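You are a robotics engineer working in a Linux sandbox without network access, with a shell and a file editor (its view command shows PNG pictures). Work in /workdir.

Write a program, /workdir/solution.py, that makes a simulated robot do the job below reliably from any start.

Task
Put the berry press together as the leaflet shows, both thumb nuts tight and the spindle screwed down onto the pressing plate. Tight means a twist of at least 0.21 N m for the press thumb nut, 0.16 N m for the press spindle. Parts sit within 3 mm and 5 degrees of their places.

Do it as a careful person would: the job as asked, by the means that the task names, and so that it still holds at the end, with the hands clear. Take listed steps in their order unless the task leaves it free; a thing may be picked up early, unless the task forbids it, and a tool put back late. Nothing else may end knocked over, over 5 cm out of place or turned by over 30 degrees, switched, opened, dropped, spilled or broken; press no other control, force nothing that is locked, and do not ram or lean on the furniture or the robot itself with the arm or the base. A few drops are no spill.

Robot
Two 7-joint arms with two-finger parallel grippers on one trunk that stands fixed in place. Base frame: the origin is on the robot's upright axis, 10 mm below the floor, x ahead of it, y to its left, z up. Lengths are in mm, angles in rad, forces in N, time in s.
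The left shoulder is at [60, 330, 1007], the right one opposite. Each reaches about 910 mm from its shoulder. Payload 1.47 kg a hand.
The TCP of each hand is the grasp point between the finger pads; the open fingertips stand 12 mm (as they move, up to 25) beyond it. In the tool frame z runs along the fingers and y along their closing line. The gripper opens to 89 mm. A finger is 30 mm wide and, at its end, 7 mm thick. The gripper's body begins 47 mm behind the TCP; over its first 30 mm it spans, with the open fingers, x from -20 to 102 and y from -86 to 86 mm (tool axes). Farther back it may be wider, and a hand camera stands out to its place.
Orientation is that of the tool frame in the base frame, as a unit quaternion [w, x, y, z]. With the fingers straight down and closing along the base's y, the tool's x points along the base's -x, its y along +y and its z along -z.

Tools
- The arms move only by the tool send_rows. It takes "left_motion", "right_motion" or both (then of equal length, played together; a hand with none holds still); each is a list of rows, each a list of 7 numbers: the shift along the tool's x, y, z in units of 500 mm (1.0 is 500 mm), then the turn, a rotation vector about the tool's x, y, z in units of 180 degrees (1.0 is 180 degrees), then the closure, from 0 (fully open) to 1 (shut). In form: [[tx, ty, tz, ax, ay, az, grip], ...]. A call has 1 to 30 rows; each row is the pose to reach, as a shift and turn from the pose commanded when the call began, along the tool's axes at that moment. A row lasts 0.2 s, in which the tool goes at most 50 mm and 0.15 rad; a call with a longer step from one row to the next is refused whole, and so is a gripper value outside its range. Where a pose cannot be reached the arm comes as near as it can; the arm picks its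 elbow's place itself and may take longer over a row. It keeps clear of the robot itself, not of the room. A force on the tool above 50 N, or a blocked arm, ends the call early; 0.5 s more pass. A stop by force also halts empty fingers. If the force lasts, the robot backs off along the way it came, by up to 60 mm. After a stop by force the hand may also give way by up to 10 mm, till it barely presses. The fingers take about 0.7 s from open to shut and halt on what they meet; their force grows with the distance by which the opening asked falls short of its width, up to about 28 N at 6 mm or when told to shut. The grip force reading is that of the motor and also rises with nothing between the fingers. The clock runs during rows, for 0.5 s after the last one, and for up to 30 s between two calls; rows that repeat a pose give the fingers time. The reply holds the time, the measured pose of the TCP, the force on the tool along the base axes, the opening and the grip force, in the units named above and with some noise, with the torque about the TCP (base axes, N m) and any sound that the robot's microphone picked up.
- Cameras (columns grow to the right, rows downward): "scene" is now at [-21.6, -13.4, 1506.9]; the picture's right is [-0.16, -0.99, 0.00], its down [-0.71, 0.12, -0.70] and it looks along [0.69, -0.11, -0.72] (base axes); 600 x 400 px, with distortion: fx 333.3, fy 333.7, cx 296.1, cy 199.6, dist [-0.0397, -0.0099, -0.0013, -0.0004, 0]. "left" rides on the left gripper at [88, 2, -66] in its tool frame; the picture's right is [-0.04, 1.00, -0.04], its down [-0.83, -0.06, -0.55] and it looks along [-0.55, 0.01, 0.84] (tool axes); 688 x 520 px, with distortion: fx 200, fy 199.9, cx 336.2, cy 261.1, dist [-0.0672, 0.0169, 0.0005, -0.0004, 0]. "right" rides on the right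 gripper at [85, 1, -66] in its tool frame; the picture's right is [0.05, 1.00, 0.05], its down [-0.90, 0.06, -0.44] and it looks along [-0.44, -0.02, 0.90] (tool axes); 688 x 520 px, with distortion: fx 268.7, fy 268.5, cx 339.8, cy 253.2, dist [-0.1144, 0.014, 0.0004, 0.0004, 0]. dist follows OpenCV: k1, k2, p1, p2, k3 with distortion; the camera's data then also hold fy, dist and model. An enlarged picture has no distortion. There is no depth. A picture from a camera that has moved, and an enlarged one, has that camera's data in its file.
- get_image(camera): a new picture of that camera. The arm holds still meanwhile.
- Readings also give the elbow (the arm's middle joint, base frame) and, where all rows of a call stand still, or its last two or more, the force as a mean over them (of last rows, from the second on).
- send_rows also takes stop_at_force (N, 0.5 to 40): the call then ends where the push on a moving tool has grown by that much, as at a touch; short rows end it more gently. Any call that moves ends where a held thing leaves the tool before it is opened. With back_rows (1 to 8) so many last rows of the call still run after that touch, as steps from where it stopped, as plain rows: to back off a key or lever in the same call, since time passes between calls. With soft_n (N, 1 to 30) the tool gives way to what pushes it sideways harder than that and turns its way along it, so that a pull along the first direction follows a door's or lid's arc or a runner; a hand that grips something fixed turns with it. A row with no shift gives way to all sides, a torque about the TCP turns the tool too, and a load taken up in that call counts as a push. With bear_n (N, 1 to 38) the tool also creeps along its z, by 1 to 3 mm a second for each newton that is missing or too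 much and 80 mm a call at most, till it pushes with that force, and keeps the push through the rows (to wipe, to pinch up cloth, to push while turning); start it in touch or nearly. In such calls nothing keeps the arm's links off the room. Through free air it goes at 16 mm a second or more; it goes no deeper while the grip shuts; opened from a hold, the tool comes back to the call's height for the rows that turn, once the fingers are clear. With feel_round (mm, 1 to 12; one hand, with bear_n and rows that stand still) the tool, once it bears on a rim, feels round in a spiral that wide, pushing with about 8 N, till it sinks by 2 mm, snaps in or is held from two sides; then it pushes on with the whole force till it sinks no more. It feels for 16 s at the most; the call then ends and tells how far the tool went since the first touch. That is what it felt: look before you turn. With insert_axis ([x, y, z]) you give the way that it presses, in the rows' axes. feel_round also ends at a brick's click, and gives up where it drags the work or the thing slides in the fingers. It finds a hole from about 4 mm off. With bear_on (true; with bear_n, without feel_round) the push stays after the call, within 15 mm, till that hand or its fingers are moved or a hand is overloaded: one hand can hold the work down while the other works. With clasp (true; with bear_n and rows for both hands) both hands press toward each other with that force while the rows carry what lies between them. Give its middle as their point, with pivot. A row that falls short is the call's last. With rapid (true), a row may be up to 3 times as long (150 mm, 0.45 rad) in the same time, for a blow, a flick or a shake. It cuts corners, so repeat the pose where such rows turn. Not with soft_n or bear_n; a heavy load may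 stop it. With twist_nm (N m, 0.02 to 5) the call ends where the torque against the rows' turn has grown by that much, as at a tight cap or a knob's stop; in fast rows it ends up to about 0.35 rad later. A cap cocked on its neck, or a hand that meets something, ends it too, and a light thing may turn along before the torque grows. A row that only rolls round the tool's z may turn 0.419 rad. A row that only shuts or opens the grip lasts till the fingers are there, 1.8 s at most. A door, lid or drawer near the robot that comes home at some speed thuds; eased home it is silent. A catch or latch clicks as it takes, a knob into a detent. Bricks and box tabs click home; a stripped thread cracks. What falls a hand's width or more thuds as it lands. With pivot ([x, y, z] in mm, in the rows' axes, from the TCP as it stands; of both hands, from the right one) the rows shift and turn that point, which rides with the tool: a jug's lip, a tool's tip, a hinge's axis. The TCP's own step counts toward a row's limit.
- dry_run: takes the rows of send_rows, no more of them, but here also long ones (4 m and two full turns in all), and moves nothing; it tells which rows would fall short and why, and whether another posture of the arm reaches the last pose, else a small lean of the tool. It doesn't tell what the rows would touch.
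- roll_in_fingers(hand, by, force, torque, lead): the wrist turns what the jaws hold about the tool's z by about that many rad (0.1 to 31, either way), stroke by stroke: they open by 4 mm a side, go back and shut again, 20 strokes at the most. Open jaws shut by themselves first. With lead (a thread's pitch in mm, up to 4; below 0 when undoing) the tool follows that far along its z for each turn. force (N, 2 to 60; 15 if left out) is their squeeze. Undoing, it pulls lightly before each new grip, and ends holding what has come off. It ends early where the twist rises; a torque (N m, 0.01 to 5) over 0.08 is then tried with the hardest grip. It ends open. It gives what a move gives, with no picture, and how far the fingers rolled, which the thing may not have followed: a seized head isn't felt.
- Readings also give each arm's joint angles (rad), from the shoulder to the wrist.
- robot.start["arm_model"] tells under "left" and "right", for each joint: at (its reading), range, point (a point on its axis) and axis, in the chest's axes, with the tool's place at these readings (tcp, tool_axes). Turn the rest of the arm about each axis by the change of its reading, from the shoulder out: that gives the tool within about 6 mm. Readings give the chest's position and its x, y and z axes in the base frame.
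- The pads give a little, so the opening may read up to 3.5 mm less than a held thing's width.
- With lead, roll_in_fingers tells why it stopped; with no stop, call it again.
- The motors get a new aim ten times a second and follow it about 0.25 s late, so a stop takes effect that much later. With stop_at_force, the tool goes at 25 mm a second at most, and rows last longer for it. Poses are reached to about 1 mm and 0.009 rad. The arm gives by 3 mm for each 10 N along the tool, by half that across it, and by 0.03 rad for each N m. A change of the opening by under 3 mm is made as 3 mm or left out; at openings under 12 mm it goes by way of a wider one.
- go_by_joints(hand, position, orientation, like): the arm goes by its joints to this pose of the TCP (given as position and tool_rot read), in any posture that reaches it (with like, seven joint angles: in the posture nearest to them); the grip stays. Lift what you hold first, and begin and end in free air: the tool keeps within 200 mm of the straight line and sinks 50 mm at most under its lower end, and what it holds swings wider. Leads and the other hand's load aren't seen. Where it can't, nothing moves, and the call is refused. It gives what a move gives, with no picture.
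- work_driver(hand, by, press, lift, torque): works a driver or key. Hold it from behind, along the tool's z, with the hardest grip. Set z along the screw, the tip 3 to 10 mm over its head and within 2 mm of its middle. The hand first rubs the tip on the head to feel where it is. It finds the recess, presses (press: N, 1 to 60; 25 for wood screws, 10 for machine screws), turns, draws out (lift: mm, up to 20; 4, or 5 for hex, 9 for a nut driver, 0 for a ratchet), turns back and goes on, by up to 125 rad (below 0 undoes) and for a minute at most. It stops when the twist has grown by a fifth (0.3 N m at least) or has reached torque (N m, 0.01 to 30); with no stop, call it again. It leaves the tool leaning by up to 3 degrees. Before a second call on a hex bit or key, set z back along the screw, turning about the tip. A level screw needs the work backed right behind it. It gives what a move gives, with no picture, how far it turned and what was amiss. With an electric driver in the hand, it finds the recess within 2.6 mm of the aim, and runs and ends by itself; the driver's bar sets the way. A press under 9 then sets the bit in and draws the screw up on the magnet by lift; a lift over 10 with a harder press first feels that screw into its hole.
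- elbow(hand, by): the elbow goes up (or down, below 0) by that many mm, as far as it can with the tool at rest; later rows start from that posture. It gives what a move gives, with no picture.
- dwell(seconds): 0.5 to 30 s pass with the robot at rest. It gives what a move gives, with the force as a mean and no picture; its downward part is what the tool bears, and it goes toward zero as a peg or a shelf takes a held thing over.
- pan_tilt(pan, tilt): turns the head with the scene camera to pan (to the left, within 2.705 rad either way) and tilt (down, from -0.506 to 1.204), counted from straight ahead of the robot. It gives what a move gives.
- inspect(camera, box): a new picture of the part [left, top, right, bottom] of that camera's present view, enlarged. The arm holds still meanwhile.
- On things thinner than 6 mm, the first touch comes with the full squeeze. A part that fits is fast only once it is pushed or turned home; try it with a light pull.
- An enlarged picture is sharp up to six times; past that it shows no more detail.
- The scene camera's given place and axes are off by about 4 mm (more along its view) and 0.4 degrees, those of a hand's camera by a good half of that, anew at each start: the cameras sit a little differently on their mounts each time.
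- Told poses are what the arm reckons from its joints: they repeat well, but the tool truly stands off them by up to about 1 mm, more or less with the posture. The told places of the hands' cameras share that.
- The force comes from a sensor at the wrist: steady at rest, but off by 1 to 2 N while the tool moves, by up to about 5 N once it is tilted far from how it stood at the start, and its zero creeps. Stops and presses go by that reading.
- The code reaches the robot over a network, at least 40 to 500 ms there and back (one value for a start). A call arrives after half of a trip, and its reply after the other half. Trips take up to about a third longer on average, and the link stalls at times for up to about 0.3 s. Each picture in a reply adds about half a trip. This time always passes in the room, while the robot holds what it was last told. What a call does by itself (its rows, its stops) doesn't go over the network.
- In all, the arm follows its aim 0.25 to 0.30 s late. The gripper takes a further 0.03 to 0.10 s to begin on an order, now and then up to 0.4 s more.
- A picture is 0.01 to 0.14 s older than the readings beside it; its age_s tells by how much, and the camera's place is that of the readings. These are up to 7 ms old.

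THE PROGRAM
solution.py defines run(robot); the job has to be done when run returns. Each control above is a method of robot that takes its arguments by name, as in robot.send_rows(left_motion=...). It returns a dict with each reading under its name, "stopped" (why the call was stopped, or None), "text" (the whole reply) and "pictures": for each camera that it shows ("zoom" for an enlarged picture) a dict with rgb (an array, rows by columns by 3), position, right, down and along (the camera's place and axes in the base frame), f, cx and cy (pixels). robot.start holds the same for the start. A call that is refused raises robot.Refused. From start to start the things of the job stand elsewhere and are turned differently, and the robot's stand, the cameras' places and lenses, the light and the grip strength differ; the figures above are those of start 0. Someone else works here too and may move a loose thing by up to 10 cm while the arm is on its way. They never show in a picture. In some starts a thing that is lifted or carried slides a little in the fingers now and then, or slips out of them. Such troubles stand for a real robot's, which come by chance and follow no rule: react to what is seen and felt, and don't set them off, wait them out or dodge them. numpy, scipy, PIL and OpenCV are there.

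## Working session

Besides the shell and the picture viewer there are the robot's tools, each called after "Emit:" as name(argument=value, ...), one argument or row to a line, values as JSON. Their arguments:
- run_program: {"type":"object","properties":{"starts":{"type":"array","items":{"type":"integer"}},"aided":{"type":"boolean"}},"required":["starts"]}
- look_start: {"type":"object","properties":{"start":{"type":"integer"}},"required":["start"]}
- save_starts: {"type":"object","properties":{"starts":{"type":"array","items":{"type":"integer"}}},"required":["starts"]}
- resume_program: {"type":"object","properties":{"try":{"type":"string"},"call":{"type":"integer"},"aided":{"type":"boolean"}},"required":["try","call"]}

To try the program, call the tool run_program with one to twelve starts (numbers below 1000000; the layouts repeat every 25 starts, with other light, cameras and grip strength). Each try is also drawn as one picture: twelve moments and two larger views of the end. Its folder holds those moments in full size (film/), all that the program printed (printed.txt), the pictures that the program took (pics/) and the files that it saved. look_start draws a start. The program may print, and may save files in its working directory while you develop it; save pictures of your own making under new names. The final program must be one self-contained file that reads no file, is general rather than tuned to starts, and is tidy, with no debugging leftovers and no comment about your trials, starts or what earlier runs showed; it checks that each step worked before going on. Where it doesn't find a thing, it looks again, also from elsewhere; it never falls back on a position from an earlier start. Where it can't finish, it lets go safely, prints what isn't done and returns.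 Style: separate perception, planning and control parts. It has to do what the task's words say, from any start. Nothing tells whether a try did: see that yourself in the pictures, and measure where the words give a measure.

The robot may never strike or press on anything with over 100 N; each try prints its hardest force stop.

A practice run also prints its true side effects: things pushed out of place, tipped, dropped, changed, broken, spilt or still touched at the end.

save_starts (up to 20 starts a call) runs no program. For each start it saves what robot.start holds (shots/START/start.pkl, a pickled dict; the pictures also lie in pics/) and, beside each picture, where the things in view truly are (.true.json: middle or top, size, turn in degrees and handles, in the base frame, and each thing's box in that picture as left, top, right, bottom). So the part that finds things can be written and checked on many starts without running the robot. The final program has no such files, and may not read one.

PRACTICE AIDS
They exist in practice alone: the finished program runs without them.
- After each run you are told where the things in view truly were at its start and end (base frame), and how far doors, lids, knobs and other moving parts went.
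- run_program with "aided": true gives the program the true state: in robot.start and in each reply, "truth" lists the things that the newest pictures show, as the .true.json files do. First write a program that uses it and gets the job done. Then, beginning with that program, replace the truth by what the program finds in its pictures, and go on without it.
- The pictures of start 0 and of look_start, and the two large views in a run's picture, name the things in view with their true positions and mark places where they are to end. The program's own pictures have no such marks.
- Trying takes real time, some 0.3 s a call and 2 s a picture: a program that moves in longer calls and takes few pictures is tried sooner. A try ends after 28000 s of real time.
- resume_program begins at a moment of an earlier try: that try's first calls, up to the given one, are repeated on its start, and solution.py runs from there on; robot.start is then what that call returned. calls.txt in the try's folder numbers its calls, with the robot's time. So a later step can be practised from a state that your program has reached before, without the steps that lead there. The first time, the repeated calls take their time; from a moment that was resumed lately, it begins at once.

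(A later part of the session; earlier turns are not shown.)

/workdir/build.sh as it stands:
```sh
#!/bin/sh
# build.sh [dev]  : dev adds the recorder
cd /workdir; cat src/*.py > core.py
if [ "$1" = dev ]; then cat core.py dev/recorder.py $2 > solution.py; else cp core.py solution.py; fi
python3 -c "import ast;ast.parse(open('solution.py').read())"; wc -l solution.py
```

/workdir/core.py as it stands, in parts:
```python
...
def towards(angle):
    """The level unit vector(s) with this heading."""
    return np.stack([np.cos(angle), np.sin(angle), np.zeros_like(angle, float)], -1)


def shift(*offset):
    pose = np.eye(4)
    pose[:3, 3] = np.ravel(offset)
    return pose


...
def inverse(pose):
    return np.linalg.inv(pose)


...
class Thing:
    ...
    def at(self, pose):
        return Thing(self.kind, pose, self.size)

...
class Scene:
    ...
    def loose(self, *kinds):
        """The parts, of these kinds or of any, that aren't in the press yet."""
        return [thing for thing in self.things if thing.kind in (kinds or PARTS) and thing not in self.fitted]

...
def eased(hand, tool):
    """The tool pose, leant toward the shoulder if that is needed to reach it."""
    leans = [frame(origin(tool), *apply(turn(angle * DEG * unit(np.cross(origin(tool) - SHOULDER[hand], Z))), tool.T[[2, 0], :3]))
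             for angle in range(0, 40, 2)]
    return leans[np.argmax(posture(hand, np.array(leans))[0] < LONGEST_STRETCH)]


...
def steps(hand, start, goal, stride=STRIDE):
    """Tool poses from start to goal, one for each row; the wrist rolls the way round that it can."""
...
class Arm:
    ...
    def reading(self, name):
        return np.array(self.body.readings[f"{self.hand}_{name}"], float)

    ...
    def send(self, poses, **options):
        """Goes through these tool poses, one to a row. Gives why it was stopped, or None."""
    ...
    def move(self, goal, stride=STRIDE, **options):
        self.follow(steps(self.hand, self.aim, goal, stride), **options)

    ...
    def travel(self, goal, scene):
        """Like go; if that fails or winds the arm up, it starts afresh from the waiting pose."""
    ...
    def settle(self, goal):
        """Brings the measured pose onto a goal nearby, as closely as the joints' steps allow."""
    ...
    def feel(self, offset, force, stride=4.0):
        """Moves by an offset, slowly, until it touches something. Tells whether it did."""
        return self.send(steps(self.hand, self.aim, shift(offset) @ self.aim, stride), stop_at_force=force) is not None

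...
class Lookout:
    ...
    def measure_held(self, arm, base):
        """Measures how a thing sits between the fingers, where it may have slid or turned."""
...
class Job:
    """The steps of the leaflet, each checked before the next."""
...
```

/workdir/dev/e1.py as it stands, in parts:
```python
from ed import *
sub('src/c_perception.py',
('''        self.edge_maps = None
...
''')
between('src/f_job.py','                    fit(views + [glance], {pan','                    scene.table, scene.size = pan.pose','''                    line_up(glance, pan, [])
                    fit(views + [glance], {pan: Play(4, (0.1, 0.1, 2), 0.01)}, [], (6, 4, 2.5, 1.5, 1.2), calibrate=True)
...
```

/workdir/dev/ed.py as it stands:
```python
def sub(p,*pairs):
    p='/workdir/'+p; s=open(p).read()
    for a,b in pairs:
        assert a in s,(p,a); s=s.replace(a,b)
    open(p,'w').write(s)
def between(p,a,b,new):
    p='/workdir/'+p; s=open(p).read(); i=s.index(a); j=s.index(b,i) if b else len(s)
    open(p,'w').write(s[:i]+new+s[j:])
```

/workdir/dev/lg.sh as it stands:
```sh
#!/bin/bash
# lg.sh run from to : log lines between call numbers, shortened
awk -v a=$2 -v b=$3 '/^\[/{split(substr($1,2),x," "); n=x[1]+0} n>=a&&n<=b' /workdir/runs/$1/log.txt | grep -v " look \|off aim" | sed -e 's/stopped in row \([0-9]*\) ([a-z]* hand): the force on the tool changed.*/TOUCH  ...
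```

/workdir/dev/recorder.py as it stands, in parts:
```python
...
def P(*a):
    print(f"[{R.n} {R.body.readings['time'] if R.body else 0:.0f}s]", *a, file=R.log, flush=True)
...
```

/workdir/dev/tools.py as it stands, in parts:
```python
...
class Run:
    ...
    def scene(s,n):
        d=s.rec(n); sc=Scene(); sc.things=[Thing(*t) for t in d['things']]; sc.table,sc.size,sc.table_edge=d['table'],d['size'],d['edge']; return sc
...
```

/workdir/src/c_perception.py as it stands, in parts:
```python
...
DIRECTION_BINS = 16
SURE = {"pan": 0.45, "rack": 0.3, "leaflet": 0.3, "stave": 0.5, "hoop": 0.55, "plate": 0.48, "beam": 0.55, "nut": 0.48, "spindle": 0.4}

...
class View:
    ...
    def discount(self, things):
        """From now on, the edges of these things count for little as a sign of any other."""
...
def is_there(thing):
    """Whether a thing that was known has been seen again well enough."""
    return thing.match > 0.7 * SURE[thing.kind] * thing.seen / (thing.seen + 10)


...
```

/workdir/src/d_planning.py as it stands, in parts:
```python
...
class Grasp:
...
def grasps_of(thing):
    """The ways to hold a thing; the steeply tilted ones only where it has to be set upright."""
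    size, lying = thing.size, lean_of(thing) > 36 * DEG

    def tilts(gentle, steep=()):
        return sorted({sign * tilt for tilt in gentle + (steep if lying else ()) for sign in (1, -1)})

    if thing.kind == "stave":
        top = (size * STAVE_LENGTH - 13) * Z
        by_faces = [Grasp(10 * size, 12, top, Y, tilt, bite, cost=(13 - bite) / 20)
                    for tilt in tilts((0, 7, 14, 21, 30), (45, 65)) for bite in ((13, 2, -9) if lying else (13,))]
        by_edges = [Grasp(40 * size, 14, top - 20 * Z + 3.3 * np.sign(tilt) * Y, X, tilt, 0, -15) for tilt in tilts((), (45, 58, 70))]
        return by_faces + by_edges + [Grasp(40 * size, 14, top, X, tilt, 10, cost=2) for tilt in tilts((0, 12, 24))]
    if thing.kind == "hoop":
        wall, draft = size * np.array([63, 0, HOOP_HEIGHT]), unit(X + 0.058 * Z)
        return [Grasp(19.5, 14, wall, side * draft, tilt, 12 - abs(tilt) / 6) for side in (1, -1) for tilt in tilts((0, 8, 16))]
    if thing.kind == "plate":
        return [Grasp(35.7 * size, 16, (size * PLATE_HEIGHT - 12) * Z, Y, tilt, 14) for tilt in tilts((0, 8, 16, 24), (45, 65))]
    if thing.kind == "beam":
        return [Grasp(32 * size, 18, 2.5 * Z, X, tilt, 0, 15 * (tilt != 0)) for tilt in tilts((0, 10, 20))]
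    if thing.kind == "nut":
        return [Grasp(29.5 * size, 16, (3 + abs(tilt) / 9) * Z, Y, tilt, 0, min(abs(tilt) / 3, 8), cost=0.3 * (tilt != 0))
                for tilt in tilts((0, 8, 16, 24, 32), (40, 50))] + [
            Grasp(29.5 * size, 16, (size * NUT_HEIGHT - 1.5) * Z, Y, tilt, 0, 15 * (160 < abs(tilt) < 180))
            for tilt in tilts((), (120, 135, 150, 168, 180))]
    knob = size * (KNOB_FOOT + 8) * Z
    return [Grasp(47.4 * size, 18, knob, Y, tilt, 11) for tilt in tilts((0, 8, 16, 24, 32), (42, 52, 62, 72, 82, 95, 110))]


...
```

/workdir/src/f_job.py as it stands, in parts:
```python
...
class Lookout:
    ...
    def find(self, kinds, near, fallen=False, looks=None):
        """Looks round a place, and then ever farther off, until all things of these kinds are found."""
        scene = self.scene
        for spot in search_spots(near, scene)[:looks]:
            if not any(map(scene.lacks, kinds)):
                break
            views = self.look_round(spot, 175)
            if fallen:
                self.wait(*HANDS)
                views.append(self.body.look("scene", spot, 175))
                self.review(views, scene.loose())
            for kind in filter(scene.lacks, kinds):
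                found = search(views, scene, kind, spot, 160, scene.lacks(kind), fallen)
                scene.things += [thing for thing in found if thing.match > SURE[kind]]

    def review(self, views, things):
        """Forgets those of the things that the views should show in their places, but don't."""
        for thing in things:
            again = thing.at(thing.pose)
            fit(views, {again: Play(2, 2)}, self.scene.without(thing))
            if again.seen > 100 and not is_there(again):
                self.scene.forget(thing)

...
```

```bash
cd /workdir && for s in 0 2 4 6 7 8 9; do echo "start $s"; awk '/plan_move/{on=($5=="nut"); if(on) print substr($0,index($0,"->"))} on&&/TOUCH|force on the tool changed/&&/.: 3}/{print "    ", $1,$8,$9,$10,$12,$13,$14,"gap",$16} on&&/^        nut/{sub(/yaw.*tilt/,"",$0); print}' runs/022_start$s/log.txt | grep -v "^        nut" | cut -c1-120; done; dev/lg.sh 022_start7 420 460 150 | grep -v "s right [0-9] \[" | head -50
```

```text
start 0
-> left tilt 0 w 29 goal [631.    7.5 946. ] on pan
     [360 [630.3, 7.1, 969.9] [0.7, -0.7, 0.2] gap 27.6
-> left tilt 24 w 29 goal [ 598.3 -198.3  945.8] on pan
     [395 [597.6, -198.3, 981.1] [-0.7, 0.9, -0.4] gap 27.6
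     [404 [598.7, -198.7, 981.6] [0.1, -0.2, -0.2] gap 27.6
     [411 [598.8, -198.7, 981.8] [-0.1, 0.5, 0.5] gap 27.6
     [418 [596.9, -198.2, 972.7] [-0.1, 0.2, -0.3] gap 27.6
start 2
-> left tilt 24 w 28 goal [ 614.9 -170.5  934.5] on pan
     [372 [612.3, -169.1, 970.4] [-0.7, -0.5, -1.1] gap 26.8
     [380 [612.2, -168.6, 964.7] [-0.7, -0.5, -0.1] gap 26.8
-> left tilt 0 w 28 goal [598.1  30.6 934.5] on pan
     [421 [597.6, 31.1, 962.3] [-0.3, -0.9, 0.3] gap 28.4
start 4
-> left tilt 16 w 28 goal [ 569.5 -169.   920.9] on pan
     [363 [569.0, -169.1, 949.6] [0.5, -0.5, -0.3] gap 28.1
-> left tilt 0 w 28 goal [598.   30.6 921. ] on pan
-> left tilt -8 w 28 goal [598.   30.6 921. ] on pan
-> left tilt 0 w 28 goal [598.   30.6 921. ] on pan
-> left tilt 8 w 28 goal [598.   30.6 921. ] on pan
     [466 [596.9, 31.1, 952.4] [3.3, -2.6, -2.6] gap 26.9
     [473 [596.9, 31.4, 951.7] [0.7, -0.7, -1.2] gap 26.9
start 6
-> left tilt 0 w 27 goal [637.4  -2.6 920.3] on pan
     [366 [638.4, -2.8, 947.7] [0.0, -0.4, -0.3] gap 26.9
-> left tilt 16 w 27 goal [ 592.7 -189.5  920.1] on pan
     [410 [592.3, -189.5, 955.5] [0.6, -0.2, -0.8] gap 25.6
     [418 [592.8, -189.1, 957.0] [1.2, -0.1, -0.8] gap 25.6
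     [425 [594.2, -189.5, 956.6] [1.0, 0.3, 0.2] gap 25.6
     [432 [591.6, -189.6, 949.8] [0.5, 0.2, -0.2] gap 25.6
start 7
-> left tilt 8 w 28 goal [636.3 -31.  918.8] on pan
     [388 [635.3, -30.2, 951.1] [-0.6, 0.2, 0.2] gap 25.8
     [396 [634.4, -30.0, 946.6] [-0.4, 0.0, 1.0] gap 25.8
-> right tilt 24 w 28 goal [ 583.  -220.3  918.7] on pan
     [435 [582.7, -221.2, 950.5] [-0.1, 0.2, 0.4] gap 25.8
start 8
-> left tilt 8 w 29 goal [609.2 -91.3 940.9] on pan
     [406 [608.1, -90.0, 967.5] [0.2, 0.8, 0.2] gap 29.2
-> right tilt 16 w 29 goal [ 564.8 -291.9  940.9] on pan
     [445 [563.5, -292.3, 976.2] [0.4, 0.3, -0.6] gap 27.2
     [454 [563.7, -292.0, 976.0] [0.6, 0.2, -0.6] gap 27.2
     [462 [566.6, -292.2, 977.3] [0.4, -0.1, 0.3] gap 27.2
     [469 [563.1, -291.7, 968.5] [0.9, 0.1, 0.5] gap 27.2
start 9
-> left tilt 0 w 28 goal [619.2  12.4 927.8] on pan
     [373 [619.5, 12.1, 951.5] [0.1, -0.4, 0.6] gap 25.5
-> left tilt 24 w 28 goal [ 610.8 -183.7  927.7] on pan
     [408 [608.5, -181.6, 957.1] [-0.1, -0.1, 1.0] gap 25.9
[421 906s] refit 0.0s [419, 420, 421]
 nut [612.9 210.5 752.9] yaw 180.0 tilt 0.5 s 0.937 m 0.77/156 | err [-0.1 -0.5 0.9] true yaw -144.0 tilt 0
[422 909s] s right 2 {8} [601.7, 194.3, 815.0] F [-0.3, 0.0, 0.0] gap 42.5 
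[423 910s] s right 2 {8} [601.3, 194.8, 814.9] F [-0.5, -0.1, 0.1] gap 42.5 
[424 912s] s right 9 {5} [611.2, 208.5, 777.3] F [-0.4, 0.1, 0.2] gap 42.5 
[427 921s] s right 20 [582.9, -193.1, 983.8] F [-0.4, 0.1, -0.2] gap 25.8 
[429 924s] s right 4 {3} [581.5, -221.9, 966.1] F [-0.3, -0.1, -0.4] gap 25.8 
[432 924s] refit 0.5s [430, 431, 432]
 nut [ 583. -220.6 941.4] yaw 164.3 tilt 0.3 s 0.937 m 0.54/81 | err [-0. -0.6 0.4] true yaw -161.0 tilt 1
 pan [ 597.8 -121. 842.3] yaw -15.5 tilt 0.0 s 0.937 m 0.61/69 | err [ 0.8 -0. 13.3] true yaw -105.0 tilt 0
[433 927s] s right 3 {8} [582.0, -220.0, 958.8] F [-0.5, 0.0, -0.2] gap 25.8 
[434 928s] s right 2 {8} [582.4, -221.1, 960.0] F [-0.3, 0.1, -0.3] gap 25.8 
[435 930s] s right 5 {3} [582.7, -221.2, 950.5] F [-0.1, 0.2, 0.4] gap 25.8 TOUCH 5
[440 933s] refit 0.5s [438, 439, 440]
 nut [ 585. -220.1 926. ] yaw 164.3 tilt 0.5 s 0.937 m 0.76/181 | err [-0. -0.1 -0. ] true yaw -161.0 tilt 0
 pan [ 597.6 -121.5 842.3] yaw -15.0 tilt 0.0 s 0.937 m 0.70/89 | err [ 0.6 -0.5 13.3] true yaw -105.0 tilt 0
[442 938s] s right 2 {8} [585.1, -219.9, 979.4] F [-0.2, 0.0, 0.1] gap 43.2 
[443 941s] s right 7 {4} [585.0, -219.9, 948.9] F [-0.3, 0.3, 0.3] gap 43.2 
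[444 1002s] roll_in_fingers right 0 {'by': 25, 'lead': 1.25, 'torque': 0.28} [584.9, -220.0, 946.4] F [-0.4, 0.3, 0.3] gap 42.2 18.5 
[445 1062s] roll_in_fingers right 0 {'by': 25, 'lead': 1.25, 'torque': 0.28} [584.7, -220.2, 945.1] F [-0.4, 0.1, 0.3] gap 42.5 15.708 
[446 1119s] roll_in_fingers right 0 {'by': 25, 'lead': 1.25, 'torque': 0.28} [584.5, -220.8, 942.9] F [-0.6, 0.3, 0.3] gap 39.4 11.938 the twist at th
[451 1122s] refit 0.5s [449, 450, 451]
 nut [ 584.2 -220.4 917.6] yaw 164.4 tilt 0.5 s 0.937 m 0.74/205 | err [-0.8 -0.4 0.6] true yaw 98.0 tilt 0
 beam [ 609.3 -125. 904.4] yaw 165.6 tilt 0.3 s 0.937 m 0.81/283 | err [-0.7 0. 0.4] true yaw -104.0 tilt 0
[451 1122s] plan_move 0.2s spindle [577.8 303.4 748.8] yaw 17.7 tilt 75.8 s 0.937 m 0.61/458 | err [ 0.8 -0.6 -0.2] true yaw 134.0 tilt 76 -> left til
[452 1127s] s right 12 [399.5, -500.4, 1076.7] F [-0.3, 0.3, 0.1] gap 43.5 
[454 1134s] s left 20 [623.9, 261.0, 856.7] F [2.1, 0.5, -0.5] gap 62.9 
[455 1135s] s left 2 [624.5, 261.3, 802.7] F [2.5, 0.5, 0.3] gap 62.9 
[458 1135s] refit 0.0s [456, 457, 458]
 spindle [577.5 303.4 748.6] yaw 17.8 tilt 75.5 s 0.937 m 0.68/434 | err [ 0.5 -0.6 -0.4] true yaw 134.0 tilt 76
[459 1138s] s left 2 {8} [623.4, 261.3, 801.1] F [2.3, 0.6, -0.8] gap 62.9 
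[460 1139s] s left 2 {8} [624.1, 260.6, 803.4] F [2.3, 0.7, -0.8] gap 62.9 
```

```bash
cd /workdir/dev && cat > e2.py <<'EOF'
from ed import *
sub('src/c_perception.py',
('"stave": 0.5, "hoop": 0.55, "plate": 0.48, "beam": 0.55, "nut": 0.48, "spindle": 0.4}','"stave": 0.48, "hoop": 0.55, "plate": 0.5, "beam": 0.55, "nut": 0.54, "spindle": 0.48}'),
('thing.match > 0.7 * SURE','thing.match > 0.75 * SURE'))
sub('src/f_job.py',('''                self.review(views, scene.loose())
''','''                self.review(views, scene.loose())
                for view in views:
                    view.discount(scene.things)
'''))
sub('src/d_planning.py',('''Y, tilt, 0, min(abs(tilt) / 3, 8), cost=0.3 * (tilt != 0))
                for tilt in tilts((0, 8, 16, 24, 32), (40, 50))]''','''Y, tilt, 0, 7 * (tilt != 0), cost=0.2 * (tilt != 0))
                for tilt in tilts((0, 1, 8, 16, 24, 32), (40, 50))]'''))
EOF
python3 e2.py; grep -n "feel_round" -B3 -A8 t*.py | head -60; grep -h "feel_round\|went\b" ../runs/01[2-5]*/printed.txt | head -5 | cut -c1-400
```

```text
t6.py-30-    b.move(h,[*c[:2],z+70],R); b.move(h,[*c[:2],z+8],R,hold=2); b.pic(h,'beamhover'); b.zoom('scene',c+UP*200,110,'beamhover'); print(tr(b,'press beam'))
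t6.py-31-    b.move(h,[*c[:2],z-40],R,stop_at_force=8,step=3); b.show(h,'beam down'); print('dz',b.pose(h)[0][2]-z)
t6.py-32-    if b.pose(h)[0][2]-z>-28:
t6.py:33:        r=b.move(h,hold=10,bear_n=8,feel_round=3); b.show(h,'felt'); print(r['text'][-400:])
t6.py-34-    b.jaws(h,60); b.rel(h,UP*80); b.pic(h,'beamon'); print(tr(b,'press beam'),tr(b,'pressing plate'))
t6.py-35-    b.move(h,[420,-430,1080],tool(0,0))
t6.py-36-    # nut
t6.py-37-    h='left'; P=np.array([640,310,765])
t6.py-38-    for yaw,tilt in((0,10),(0,40),(-80,10)):
t6.py-39-        b.view(h,P,D(yaw),D(tilt),260); b.zoom(h,P,90,'small')
t6.py-40-    R=tool(D(-90)); p=np.array([597.6,335.6,753+tipz(30)])
t6.py-41-    b.move(h,p+UP*150,R,gap=50); b.move(h,p+UP*25); b.move(h,p,stop_at_force=6); b.jaws(h,0,3); b.show(h,'nut grip')
--
t8.py-34-    b.move(h,[*c[:2],z+50],R); b.move(h,[*c[:2],z+8],R,hold=2); b.pic(h,'beamhover'); b.zoom('scene',c+UP*200,110,'beamhover'); print(tr(b,'press beam'))
t8.py-35-    b.move(h,[*c[:2],z-40],R,stop_at_force=8,step=3); b.show(h,'beam down'); print('dz',b.pose(h)[0][2]-z)
t8.py-36-    if b.pose(h)[0][2]-z>-25:
t8.py:37:        r=b.move(h,hold=10,bear_n=8,feel_round=3); b.show(h,'felt'); print(r['stopped'],r['text'][-400:])
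t8.py-38-    b.jaws(h,60); b.rel(h,UP*80); b.pic(h,'beamon'); print(tr(b,'press beam'),tr(b,'pressing plate'))
t8.py-39-    b.move(h,[420,-430,1080],tool(0,0))
t8.py-40-    h='left'; t=min(T['press thumb nut'],key=lambda t:t['centre'][0])
t8.py-41-    pick(b,h,np.array([*t['centre'][:2],t['foot_top_z'][0]+3+tipz(30)]),tool(D(90)),50,230,'nut')
t8.py-42-    q=c+hv(fw+D(90))*104.1*s+UP*(201*s+tipz(30)+3); R=tool(D(-10))
t8.py-43-    b.move(h,q+UP*25,R); b.move(h,q+UP*8,hold=2); b.pic(h,'nuthover'); b.zoom(h,q-UP*20,35,'nuthover'); b.zoom('scene',q-UP*20,35,'nuthover'); print(tr(b,'press thumb nut'))
t8.py-44-    b.move(h,q-UP*15,stop_at_force=3,step=2); b.show(h,'nut down'); print('dz',b.pose(h)[0][2]-q[2])
t8.py:45:    r=b.move(h,hold=6,bear_n=5,feel_round=2); b.show(h,'bear'); print('dz',b.pose(h)[0][2]-q[2],r['stopped'],r['text'][-300:]); b.pic(h,'nuton'); print(tr(b,'press thumb nut'))
t8.py-46-    for by in (6.28,25,25):
t8.py-47-        r=screw(b,h,by,lead=2,torque=0.3); b.pic(h,'nutroll'); print(tr(b,'press thumb nut'))
t8.py-48-    b.jaws(h,55); b.rel(h,UP*60); b.zoom('scene',q-UP*20,35,'nutdone')
t8.py-49-    t=T['press spindle'][0]
t8.py-50-    if t['tilt']<10:
t8.py-51-        R=tool(D(-5),D(14)); L=94*s+8; pick(b,h,np.array([*t['centre'][:2],t['foot_top_z'][0]+L])-hv(D(-5))*4,R,70,225,'sp')
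t8.py-52-        R=tool(D(-35),D(14)); q=c+UP*(193*s+L)-hv(D(-35))*4
t8.py-53-        b.move(h,q+UP*30,R); b.move(h,q+UP*8,hold=2); b.pic(h,'sphover'); b.zoom('scene',c+UP*230,60,'sphover'); print(tr(b,'press spindle'))
the left tool went since the first touch: [-0.2, 3.8, -0.2]
the left tool went since the first touch: [-1.7, 5.5, -0.3]
```

```bash
cd /workdir && cat > dev/x_nut.py <<'EOF'
_put0 = Job.put
def _put(self, arm, move, by_sight=True):
    thing, seat = arm.load, move.seat
    if thing.kind == 'nut' and by_sight and seat.base.kind == 'pan':
        tool = lambda over, aside=(0, 0, 0): shift((seat.depth + over) * Z + aside) @ seat.pose @ move.twin @ inverse(arm.grip)
        off = lambda: thing.middle - thing.at(seat.pose).middle
        arm.travel(eased(arm.hand, tool(28)), self.scene)
        arm.send(steps(arm.hand, arm.aim, tool(11), 5), stop_at_force=3)
        self.lookout.measure_held(arm, seat.base)
        for x, y in itertools.product((-2, -1, 0, 1, 2), repeat=2):
            if abs(x * y) == 4: continue
            arm.settle(tool(3, (x, y, 0))); a = off(); arm.feel(-10 * Z, 3, 3); b = off()
            P('TAP', a, b, arm.reading('wrist_force'))
            arm.move(shift((seat.depth + 4 - b[2]) * Z) @ arm.aim, 8)
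        for d in range(4):
            arm.send(steps(arm.hand, arm.aim, tool(11), 5), stop_at_force=3)
            self.lookout.measure_held(arm, seat.base)
            arm.settle(tool(3, 2.2 * towards(np.array(d * 1.57 + .4)))); arm.feel(-10 * Z, 3, 3); a = off(); t = self.body.readings['time']
            if a[2] > 2.5:
                s = arm.send([arm.aim] * 3, bear_n=(4, 6)[d % 2], feel_round=3, insert_axis=(-arm.aim[2, :3]).tolist()); arm.aim = arm.pose
                P('ROUND', a, off(), arm.reading('wrist_force'), round(self.body.readings['time'] - t, 1), s)
            arm.move(shift((seat.depth + 11 - off()[2]) * Z) @ arm.aim, 8)
    _put0(self, arm, move, by_sight)
Job.put = _put
Job.screw_down = lambda self, thing: self.tight.append(thing)
_do0 = Job.do_step
Job.do_step = lambda self, kind: _do0(self, kind) if kind in ('beam', 'nut') else None
Job.check_press = lambda self: None
EOF
./build.sh dev dev/x_nut.py
```

```text
1883 solution.py
```

Emit:
run_program(
  starts=[1,4,6,8],
  aided=true,
)

```text
start 1: the program ran to its end; ended at 483 s after 260 calls; force stops 0; side effects: none; picture: runs/023_start1/film.png
truly, at the start (base frame, mm): press pan middle [880.0, -122.0, 828.0], turned -89.0 degrees; basket stave middle [567.0, 205.0, 791.0], turned 92.0 degrees; basket stave middle [572.0, 126.0, 791.0], turned -85.0 degrees; basket stave middle [592.0, 221.0, 791.0], turned 93.0 degrees; basket stave middle [613.0, 128.0, 791.0], turned 93.0 degrees; basket stave middle [650.0, 209.0, 791.0], turned -87.0 degrees; basket stave middle [655.0, 131.0, 791.0], turned -87.0 degrees; basket stave middle [692.0, 212.0, 791.0], turned -87.0 degrees; basket stave middle [696.0, 133.0, 791.0], turned -87.0 degrees; basket hoop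 middle [756.0, -478.0, 754.0], turned -89.0 degrees; pressing plate middle [755.0, -323.0, 792.0], turned -89.0 degrees; press beam middle [638.0, -434.0, 766.0], turned -78.0 degrees; press thumb nut middle [632.0, 365.0, 741.0], turned -107.0 degrees; press thumb nut middle [626.0, 265.0, 752.0], turned -170.0 degrees; press spindle middle [766.0, 300.0, 754.0], turned 168.0 degrees
truly, at the end (base frame, mm): press pan middle [589.0, -99.0, 828.0], turned -101.0 degrees; basket stave middle [567.0, 205.0, 791.0], turned 92.0 degrees; basket stave middle [572.0, 126.0, 791.0], turned -85.0 degrees; basket stave middle [592.0, 221.0, 791.0], turned 93.0 degrees; basket stave middle [613.0, 128.0, 791.0], turned 93.0 degrees; basket stave middle [650.0, 209.0, 791.0], turned -87.0 degrees; basket stave middle [655.0, 131.0, 791.0], turned -87.0 degrees; basket stave middle [692.0, 212.0, 791.0], turned -87.0 degrees; basket stave middle [696.0, 133.0, 791.0], turned -87.0 degrees; basket hoop middle [756.0, -478.0, 754.0], turned -89.0 degrees; pressing plate middle [755.0, -323.0, 792.0], turned -89.0 degrees; press beam middle [602.0, -101.0, 902.0], turned 79.0 degrees; press thumb nut middle [632.0, 365.0, 741.0], turned -107.0 degrees; press thumb nut middle [584.0, -197.0, 921.0], turned -162.0 degrees; press spindle middle [766.0, 300.0, 754.0], turned 168.0 degrees
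the nut slipped out of the left hand; looking again
Stopping: the left arm was stopped: it has no clear way
Not done: 8 x stave not in place, 1 x hoop not in place, 1 x plate not in place, 2 x nut not in place, 1 x spindle not in place
real 507s cpu 35s

start 4: the program ran to its end; ended at 687 s after 398 calls; force stops 0; side effects: none; picture: runs/023_start4/film.png
truly, at the start (base frame, mm): press pan middle [759.0, -95.0, 828.0], turned -80.0 degrees; basket stave middle [536.0, 213.0, 790.0], turned 95.0 degrees; basket stave middle [544.0, 122.0, 790.0], turned 95.0 degrees; basket stave middle [579.0, 216.0, 790.0], turned 93.0 degrees; basket stave middle [586.0, 135.0, 790.0], turned 95.0 degrees; basket stave middle [622.0, 220.0, 790.0], turned -85.0 degrees; basket stave middle [630.0, 138.0, 790.0], turned -85.0 degrees; basket stave middle [666.0, 224.0, 790.0], turned -85.0 degrees; basket stave middle [673.0, 142.0, 790.0], turned -85.0 degrees; basket hoop middle [735.0, -464.0, 752.0], turned -85.0 degrees; pressing plate middle [723.0, -300.0, 792.0], turned -85.0 degrees; press beam middle [593.0, -418.0, 765.0], turned 97.0 degrees; press thumb nut middle [604.0, 265.0, 749.0], turned -25.0 degrees; press thumb nut middle [626.0, 345.0, 738.0], turned 100.0 degrees; press spindle middle [533.0, 383.0, 746.0], turned -156.0 degrees
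truly, at the end (base frame, mm): press pan middle [573.0, -67.0, 828.0], turned -98.0 degrees; basket stave middle [536.0, 213.0, 790.0], turned 95.0 degrees; basket stave middle [544.0, 122.0, 790.0], turned 95.0 degrees; basket stave middle [579.0, 216.0, 790.0], turned 93.0 degrees; basket stave middle [586.0, 135.0, 790.0], turned 95.0 degrees; basket stave middle [622.0, 220.0, 790.0], turned -85.0 degrees; basket stave middle [630.0, 138.0, 790.0], turned -85.0 degrees; basket stave middle [666.0, 224.0, 790.0], turned -85.0 degrees; basket stave middle [673.0, 142.0, 790.0], turned -85.0 degrees; basket hoop middle [735.0, -464.0, 752.0], turned -85.0 degrees; pressing plate middle [723.0, -300.0, 792.0], turned -85.0 degrees; press beam middle [586.0, -68.0, 906.0], turned -98.0 degrees; press thumb nut middle [599.0, 32.0, 927.0], turned -143.0 degrees; press thumb nut middle [573.0, -169.0, 927.0], turned -19.0 degrees; press spindle middle [533.0, 383.0, 746.0], turned -156.0 degrees; stave board middle [633.0, 207.0, 753.0], turned -85.0 degrees
Not done: 8 x stave not in place, 1 x hoop not in place, 1 x plate not in place, 1 x spindle not in place
real 806s cpu 40s

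start 6: the program ran to its end; ended at 1315 s after 850 calls; force stops 0; side effects: none; picture: runs/023_start6/film.png
truly, at the start (base frame, mm): press pan middle [822.0, -138.0, 833.0], turned -89.0 degrees; basket stave middle [592.0, 183.0, 796.0], turned 91.0 degrees; basket stave middle [592.0, 104.0, 796.0], turned 91.0 degrees; basket stave middle [633.0, 183.0, 796.0], turned 91.0 degrees; basket stave middle [634.0, 104.0, 796.0], turned 91.0 degrees; basket stave middle [675.0, 183.0, 796.0], turned -89.0 degrees; basket stave middle [676.0, 105.0, 796.0], turned -89.0 degrees; basket stave middle [716.0, 184.0, 796.0], turned -89.0 degrees; basket stave middle [717.0, 105.0, 796.0], turned -89.0 degrees; basket hoop middle [730.0, -517.0, 760.0], turned -96.0 degrees; pressing plate middle [750.0, -347.0, 798.0], turned -96.0 degrees; press beam middle [626.0, -423.0, 772.0], turned 91.0 degrees; press thumb nut middle [678.0, 305.0, 747.0], turned 72.0 degrees; press thumb nut middle [721.0, 252.0, 758.0], turned -43.0 degrees; press spindle middle [585.0, 281.0, 760.0], turned 104.0 degrees
truly, at the end (base frame, mm): press pan middle [605.0, -78.0, 833.0], turned -105.0 degrees; basket stave middle [592.0, 183.0, 796.0], turned 91.0 degrees; basket stave middle [592.0, 104.0, 796.0], turned 91.0 degrees; basket stave middle [633.0, 183.0, 796.0], turned 91.0 degrees; basket stave middle [634.0, 104.0, 796.0], turned 91.0 degrees; basket stave middle [675.0, 183.0, 796.0], turned -89.0 degrees; basket stave middle [676.0, 105.0, 796.0], turned -89.0 degrees; basket stave middle [716.0, 184.0, 796.0], turned -89.0 degrees; basket stave middle [717.0, 105.0, 796.0], turned -89.0 degrees; basket hoop middle [730.0, -517.0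, 760.0], turned -96.0 degrees; pressing plate middle [750.0, -347.0, 798.0], turned -96.0 degrees; press beam middle [617.0, -81.0, 907.0], turned -105.0 degrees; press thumb nut middle [591.0, -175.0, 927.0], turned -72.0 degrees; press thumb nut middle [643.0, 12.0, 927.0], turned 142.0 degrees; press spindle middle [585.0, 281.0, 760.0], turned 105.0 degrees; hoop board middle [694.0, -438.0, 750.0], turned -96.0 degrees
the beam slipped out of the right hand; looking again
the pan isn't where it should be; looking again
the fingers met something on their way to the nut; looking again
the pan isn't where it should be; looking again
the pan isn't where it should be; looking again
the fingers met something on their way to the nut; looking again
the pan isn't where it should be; looking again
the pan isn't where it should be; looking again
the pan isn't where it should be; looking again
the pan isn't where it should be; looking again
Not done: 8 x stave not in place, 1 x hoop not in place, 1 x plate not in place, 1 x spindle not in place
real 1599s cpu 170s

start 8: the program ran to its end; ended at 1232 s after 634 calls; force stops 0; side effects: none; picture: runs/023_start8/film.png
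truly, at the start (base frame, mm): press pan middle [793.0, -232.0, 848.0], turned -87.0 degrees; basket stave middle [555.0, 89.0, 809.0], turned 84.0 degrees; basket stave middle [546.0, 6.0, 809.0], turned 84.0 degrees; basket stave middle [599.0, 85.0, 809.0], turned 84.0 degrees; basket stave middle [571.0, -8.0, 809.0], turned 86.0 degrees; basket stave middle [643.0, 80.0, 809.0], turned -96.0 degrees; basket stave middle [634.0, -3.0, 809.0], turned -96.0 degrees; basket stave middle [687.0, 75.0, 809.0], turned -96.0 degrees; basket stave middle [678.0, -8.0, 809.0], turned -96.0 degrees; basket hoop middle [650.0, -590.0, 769.0], turned -94.0 degrees; pressing plate middle [664.0, -436.0, 809.0], turned -94.0 degrees; press beam middle [514.0, -532.0, 781.0], turned 74.0 degrees; press thumb nut middle [647.0, 145.0, 768.0], turned -55.0 degrees; press thumb nut middle [551.0, 236.0, 756.0], turned 133.0 degrees; press spindle middle [537.0, 174.0, 771.0], turned 133.0 degrees; hoop board middle [613.0, -519.0, 759.0], turned -94.0 degrees
truly, at the end (base frame, mm): press pan middle [555.0, -72.0, 848.0], turned -155.0 degrees; basket stave middle [580.0, 140.0, 809.0], turned 82.0 degrees; basket stave middle [568.0, 58.0, 809.0], turned 82.0 degrees; basket stave middle [624.0, 134.0, 809.0], turned 82.0 degrees; basket stave middle [592.0, 43.0, 809.0], turned 84.0 degrees; basket stave middle [668.0, 127.0, 809.0], turned -98.0 degrees; basket stave middle [656.0, 45.0, 809.0], turned -98.0 degrees; basket stave middle [711.0, 120.0, 809.0], turned -98.0 degrees; basket stave middle [699.0, 38.0, 809.0], turned -98.0 degrees; basket hoop middle [650.0, -590.0, 769.0], turned -94.0 degrees; pressing plate middle [664.0, -436.0, 809.0], turned -94.0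 degrees; press beam middle [561.0, -84.0, 927.0], turned -155.0 degrees; press thumb nut middle [654.0, -41.0, 947.0], turned -67.0 degrees; press thumb nut middle [550.0, 241.0, 756.0], turned 144.0 degrees; press spindle middle [567.0, 207.0, 770.0], turned 126.0 degrees; hoop board middle [613.0, -519.0, 759.0], turned -94.0 degrees
the nut slipped out of the left hand; looking again
the nut isn't where it should be; looking again
the fingers met something on their way to the nut; looking again
the fingers met something on their way to the nut; looking again
the fingers met something on their way to the nut; looking again
the fingers met something on their way to the nut; looking again
the fingers met something on their way to the nut; looking again
the fingers met something on their way to the nut; looking again
the fingers met something on their way to the nut; looking again
the fingers met something on their way to the nut; looking again
the fingers met something on their way to the nut; looking again
the fingers met something on their way to the nut; looking again
the fingers met something on their way to the nut; looking again
the fingers met something on their way to the nut; looking again
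the fingers met something on their way to the nut; looking again
the fingers met something on their way to the nut; looking again
Stopping: too many tries with the nut
Not done: 8 x stave not in place, 1 x hoop not in place, 1 x plate not in place, 2 x nut not in place, 1 x spindle not in place
real 1251s cpu 224s
```

```bash
cd /workdir && for s in 4; do grep "TAP\|ROUND\|plan_move" runs/023_start$s/log.txt | sed 's/plan_move.*->/->/; s/  */ /g' | cut -c1-200; done; grep -h "ROUND" runs/023_start[168]/log.txt | sed 's/  */ /g' | cut -c1-220
```

```text
[84 201s] -> right tilt 0 w 31 goal [590.7 -70. 893.8] on pan
[117 261s] -> left tilt 16 w 29 goal [ 576.6 -170.4 921.4] on pan
[138 306s] TAP [-2.3 -1.5 7.3] [-2. -1.9 4.2] [0.3 0.2 0.6]
[143 313s] TAP [-2. -0.3 7. ] [-1.9 -0.7 4. ] [ 0.6 -0.1 0.4]
[147 319s] TAP [-1.7 0.4 8.1] [-1.8 -0.1 4.1] [0.4 0.2 0.4]
[151 324s] TAP [-1.2 -2.4 7.5] [-0.9 -3. 4.1] [ 0.5 -0.1 0.6]
[154 329s] TAP [-1.2 -0.7 8.1] [-0.9 -1.1 4.2] [0.4 0.1 0.7]
[159 336s] TAP [-1. 0. 7.3] [-0.2 0.3 -2.3] [ 1.5 -0.5 -0.3]
[162 341s] TAP [-0.6 1.4 7.7] [-0.6 0.5 -2.1] [ 1.6 -2.6 -0.8]
[165 345s] TAP [-0.7 1.5 7.5] [-1.3 0.1 -2.3] [ 1.2 -3.1 -1.3]
[168 350s] TAP [ 0.3 -2.4 7.3] [ 0.3 -2.4 4.6] [0.6 0.2 0.3]
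[171 354s] TAP [ 0.4 -0.5 7.6] [ 0.5 -0.9 4.3] [0.4 0.3 0.6]
[174 358s] TAP [0.3 0.2 7.7] [ 0.6 -0.1 4.5] [0.3 0.2 0.2]
[179 365s] TAP [0.3 0.8 7.5] [0.5 0.5 4.5] [0.3 0.3 0.2]
[182 369s] TAP [0.3 1.8 7.7] [0.1 1.8 4.3] [ 0.2 -0.1 0.2]
[186 374s] TAP [ 0.7 -2.2 7.4] [ 0.9 -2.7 4.5] [0.4 0.1 0.4]
[189 378s] TAP [ 1. -1. 7.3] [ 0.9 -1.2 4.3] [0.1 0.1 0.7]
[193 384s] TAP [1. 0.2 7.2] [ 1.2 -0.2 4.2] [0.3 0. 0.6]
[196 388s] TAP [1.2 1. 7.7] [1.5 1. 4.1] [0.2 0.2 0.5]
[199 392s] TAP [0.8 1.9 7.9] [0.6 1.6 4. ] [0.2 0. 0.3]
[203 398s] TAP [ 2.2 -0.7 7.4] [ 2.2 -1.1 4.1] [ 0.2 -0.1 0.3]
[208 404s] TAP [1.9 0.2 8. ] [ 2.1 -0.1 4.2] [0.3 0.2 0.6]
[211 408s] TAP [2.5 1.3 7.7] [2.5 1. 4.4] [0.3 0.2 0.3]
[220 422s] ROUND [2.2 1. 4.6] [ 0.3 0.6 -1.8] [-0.4 -0.9 0.5] 4.2 stopped in row 3 (left hand): it sank and bears again, or is held from two sides; the commanded pose is now the measured one
[230 439s] ROUND [-1. 1.6 5. ] [-3.2 -0.1 -1.5] [ 0.7 -0.3 0.8] 6.5 stopped in row 3 (left hand): it sank and bears again, or is held from two sides; the commanded pose is now the measured one
[238 453s] ROUND [-2.4 -1.3 4.9] [-0.7 -0.1 -1.6] [0.3 0.1 0.7] 5.3 stopped in row 3 (left hand): it sank and bears again, or is held from two sides; the commanded pose is now the measured one
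[247 466s] ROUND [ 1.2 -1.8 5.4] [ 0. 0. -1.] [ 0.3 -0.5 0.9] 4.3 stopped in row 3 (left hand): it sank and bears again, or is held from two sides; the commanded pose is now the measured one
[260 482s] -> left tilt 1 w 29 goal [605.4 29. 921.5] on pan
[279 518s] TAP [-2.5 -1.5 7.2] [-2.3 -1.2 5.2] [-0.2 -0.4 0.4]
[282 522s] TAP [-1.4 -0.2 7.6] [-1.4 -0.5 5.1] [-0.3 -0.3 0.3]
[285 526s] TAP [-1.5 1. 7.9] [-1.4 0.8 5.3] [-0.2 -0.5 0.5]
[289 532s] TAP [-1. -2.3 8.4] [-1. -2.5 5.2] [ 0.2 -0.5 0.3]
[292 536s] TAP [-1. -0.6 7.5] [-0.9 -0.9 5. ] [-0.3 -0.6 0.2]
[295 540s] TAP [-1. 0.2 7.2] [-0.5 -0. 2.5] [-0.1 -0.3 -0.4]
[299 546s] TAP [-1.9 1.2 7.1] [-1.4 0.8 -1.7] [ 0.6 -0.8 -1.6]
[303 553s] TAP [-0.7 2.1 7. ] [-0.7 1.2 4. ] [-0.7 -0.8 -1.1]
[307 558s] TAP [ 0. -2.1 7.4] [ 0.3 -2.4 4.7] [ 0.1 -0.5 0. ]
[311 564s] TAP [ 0. -1.4 6.9] [ 0.3 -1.1 4.6] [-0.3 -0.4 0.4]
[314 568s] TAP [0.2 0.3 7.3] [ 0.4 -0.1 4.7] [-0.3 -0.5 0.4]
[318 573s] TAP [0.2 1.2 7.2] [-0.5 0.8 3. ] [-2.2 -0.4 -1.1]
[322 578s] TAP [-0.5 2.3 8.5] [-0.1 2.2 4.7] [-0.2 -0.3 -0.1]
[325 582s] TAP [ 1.1 -1.6 7.3] [ 1.1 -1.9 4.7] [-0.3 -0.2 -0.1]
[328 586s] TAP [ 1.1 -1.5 7.3] [ 1.2 -1.9 4.9] [-0.4 -0.4 0.3]
[332 592s] TAP [ 0.4 -0.1 8. ] [ 0.5 -0.3 4.7] [ 0. -0.5 0.1]
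[335 596s] TAP [0.6 0.8 7.1] [0.6 1.1 4.5] [-0.1 -0.4 0. ]
[339 601s] TAP [0.5 2.1 7.4] [0.9 1.7 4.6] [ 0.2 -0.5 0. ]
[342 605s] TAP [ 2.2 -0.4 7.2] [ 1.9 -0.7 4.7] [-0.2 -0.4 0.3]
[346 610s] TAP [1.7 0.5 7.8] [2.3 0.2 4.3] [-0.3 -0.5 0.1]
[350 616s] TAP [2. 1.5 7.9] [1.7 0.5 4.4] [-0.2 -0.8 -0.1]
[359 629s] ROUND [1.8 1.1 4.2] [ 0.8 0.8 -2.4] [ 0.1 -0.9 -0.2] 3.8 stopped in row 3 (left hand): it sank and bears again, or is held from two sides; the commanded pose is now the measured one
[367 642s] ROUND [-0.7 2.4 4.1] [-0.4 0.6 -2.4] [ 1. -1.2 0.2] 5.6 stopped in row 3 (left hand): it sank and bears again, or is held from two sides; the commanded pose is now the measured one
[375 655s] ROUND [-1.5 -1.4 4.8] [-0.3 0.3 -1.7] [ 1.4 -0.9 -0.3] 4.8 stopped in row 3 (left hand): it sank and bears again, or is held from two sides; the commanded pose is now the measured one
[384 670s] ROUND [ 1.8 -2.1 5.2] [ 0.8 0.2 -1.5] [ 0.2 -1.4 -0.1] 5.7 stopped in row 3 (left hand): it sank and bears again, or is held from two sides; the commanded pose is now the measured one
[211 397s] ROUND [2.1 1.3 5.6] [-0.2 0.1 -2.4] [0. 0.2 0.4] 5.2 stopped in row 3 (left hand): it sank and bears again, or is held from two sides; the commanded pose is now the measured one
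[220 409s] ROUND [-1.2 2. 5.8] [-0.9 0.4 -2.4] [ 0. -1.1 0.6] 3.3 stopped in row 3 (left hand): it sank and bears again, or is held from two sides; the commanded pose is now the measured one
[229 423s] ROUND [-2.6 -4.5 5.3] [ -4.2 -14.2 -2.6] [-1.8 2.6 -3.9] 4.9 stopped in row 3 (left hand): it sank and bears again, or is held from two sides; the commanded pose is now the measured one
[243 398s] ROUND [2.1 0.7 5.3] [-1.4 -0. -1.7] [ 0. -0.6 0.1] 5.1 stopped in row 3 (left hand): it sank and bears again, or is held from two sides; the commanded pose is now the measured one
[253 409s] ROUND [-1.1 2.1 5.4] [-1.9 0.3 -1.6] [ 0.1 -0.4 0.2] 4.5 stopped in row 3 (left hand): it sank and bears again, or is held from two sides; the commanded pose is now the measured one
[269 431s] ROUND [ 0.6 -2.1 3.3] [-1.4 -6.6 -9.3] [ 0.3 -0.4 0.4] 8.8 stopped in row 3 (left hand): it sank and bears again, or is held from two sides; the commanded pose is now the measured one
[641 1086s] ROUND [1.5 0.8 5. ] [ 0.2 1.5 -1.3] [ 0.8 -1. 0.6] 5.5 stopped in row 3 (left hand): it sank and bears again, or is held from two sides; the commanded pose is now the measured one
[650 1098s] ROUND [-0.9 2.2 5.2] [-2.5 0.7 -1.7] [0.4 0.3 0.6] 4.5 stopped in row 3 (left hand): it sank and bears again, or is held from two sides; the commanded pose is now the measured one
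[667 1117s] ROUND [ 1.3 -2.6 6.1] [-1.2 0.4 -1.2] [ 0.1 -1.2 0.2] 5.4 stopped in row 3 (left hand): it sank and bears again, or is held from two sides; the commanded pose is now the measured one
[810 1269s] ROUND [2.1 0.4 5.1] [-0.3 -0.1 -2.2] [ 0. -1. -0.2] 3.5 stopped in row 3 (left hand): it sank and bears again, or is held from two sides; the commanded pose is now the measured one
[818 1279s] ROUND [-0.8 2.4 5.3] [-2.1 -0.2 -1.9] [ 1.3 -0.5 0.4] 5.2 stopped in row 3 (left hand): it sank and bears again, or is held from two sides; the commanded pose is now the measured one
[827 1291s] ROUND [-2.1 -1.4 4.8] [-0.7 0.1 -2.3] [0.7 0. 0.5] 4.3 stopped in row 3 (left hand): it sank and bears again, or is held from two sides; the commanded pose is now the measured one
[836 1304s] ROUND [ 1.2 -1.5 5.2] [-0.4 0.1 -2.2] [ 0.3 -0.1 0.5] 5.4 stopped in row 3 (left hand): it sank and bears again, or is held from two sides; the commanded pose is now the measured one
[243 413s] ROUND [0.9 0.3 4.2] [-0.8 2.3 -3.3] [ 1.5 -3.5 3.3] 18.8 None
```

```bash
cd /workdir && grep "TAP\|ROUND\|plan_move\|PRINT" runs/023_start8/log.txt | sed 's/plan_move.*->/->/; s/  */ /g' | cut -c1-120 | head -36
```

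```text
[107 226s] -> right tilt 0 w 31 goal [ 581.3 -188.4 912.3] on pan
[130 264s] -> left tilt 8 w 29 goal [608.4 -89.4 940.4] on pan
[151 302s] TAP [-2.4 -1.7 7.4] [-2.6 -1.8 5.6] [0. 0.5 0.5]
[155 306s] TAP [-2.2 -0.2 7.4] [-2.5 -0.6 5.5] [-0.5 0.6 0.6]
[160 310s] TAP [-1.5 1. 8.1] [-2. 1.3 5.4] [0. 0.6 0.9]
[164 314s] TAP [-1. -2.1 7.8] [-1. -2.6 5.1] [0. 0.6 0.7]
[168 318s] TAP [-1.2 -1. 6.8] [-1.4 -1.2 5.3] [-0.3 0.6 0.5]
[172 323s] TAP [-0.7 0.2 7.1] [-0.4 0.1 -2.6] [ 0. 0.4 -0.1]
[177 328s] TAP [-1.4 1.1 7.6] [-1.7 0.7 5. ] [0.1 0.4 0.7]
[182 333s] TAP [-1. 2.4 7.6] [-1.3 2.2 5. ] [-0.2 0.5 0.6]
[187 338s] TAP [ 0.1 -1.5 7.6] [ 0.5 -0.5 -3.5] [0.3 1. 0.2]
[191 343s] TAP [-0.1 -0.7 7.8] [ 0.4 -0.5 -2.3] [ 0.3 1.2 -0.2]
[195 347s] TAP [0.3 0.6 7.6] [ 0.4 0.2 -2.2] [-0.1 0.1 -0.3]
[199 352s] TAP [0.5 0.8 6.6] [ 0.1 0.4 -3.6] [-0.1 -0.3 0.3]
[204 357s] TAP [-0.5 2.1 7.3] [-0.8 2. 5.2] [-0.3 0.6 0.6]
[207 360s] TAP [ 1.4 -1.6 7.7] [ 1. -1.8 4.7] [0. 0.3 0.7]
[210 363s] TAP [ 1.4 -1.2 7.3] [ 1.1 -1.2 4.9] [-0.1 0.7 0.4]
[213 366s] TAP [1.6 0.2 7. ] [0.8 0.3 3.4] [-0.3 0.6 -0.4]
[217 371s] TAP [0.5 1.1 6.7] [-0. 0.5 -3.6] [-0.8 -0.4 -0.2]
[221 375s] TAP [1.8 2.3 7.8] [1.5 2.1 5. ] [-0.3 0.5 0.5]
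[226 380s] TAP [ 2.5 -0.1 7.3] [ 2.1 -0.4 4.8] [-0.2 0.6 0.5]
[231 385s] TAP [ 2.5 -0.3 7.5] [ 2.2 -0.5 4.9] [-0.2 0.2 0.6]
[235 389s] TAP [2.3 1.2 7.2] [2.2 0.8 4.8] [0. 0.5 0.8]
[243 413s] ROUND [0.9 0.3 4.2] [-0.8 2.3 -3.3] [ 1.5 -3.5 3.3] 18.8 None
[245 416s] PRINT the nut slipped out of the left hand; looking again
[342 636s] -> left tilt 0 w 29 goal [ 467.6 -130.2 940.6] on pan
[347 654s] PRINT the nut isn't where it should be; looking again
[358 669s] -> left tilt -1 w 29 goal [ 467.6 -130.2 940.6] on pan
[365 689s] PRINT the fingers met something on their way to the nut; looking again
[376 703s] -> left tilt 1 w 29 goal [ 467.6 -130.2 940.6] on pan
[383 722s] PRINT the fingers met something on their way to the nut; looking again
[394 738s] -> left tilt -8 w 29 goal [ 467.6 -130.2 940.6] on pan
[402 759s] PRINT the fingers met something on their way to the nut; looking again
[413 774s] -> left tilt 0 w 29 goal [ 467.6 -130.2 940.6] on pan
[422 798s] PRINT the fingers met something on their way to the nut; looking again
[433 812s] -> left tilt 8 w 29 goal [ 467.6 -130.2 940.6] on pan
```

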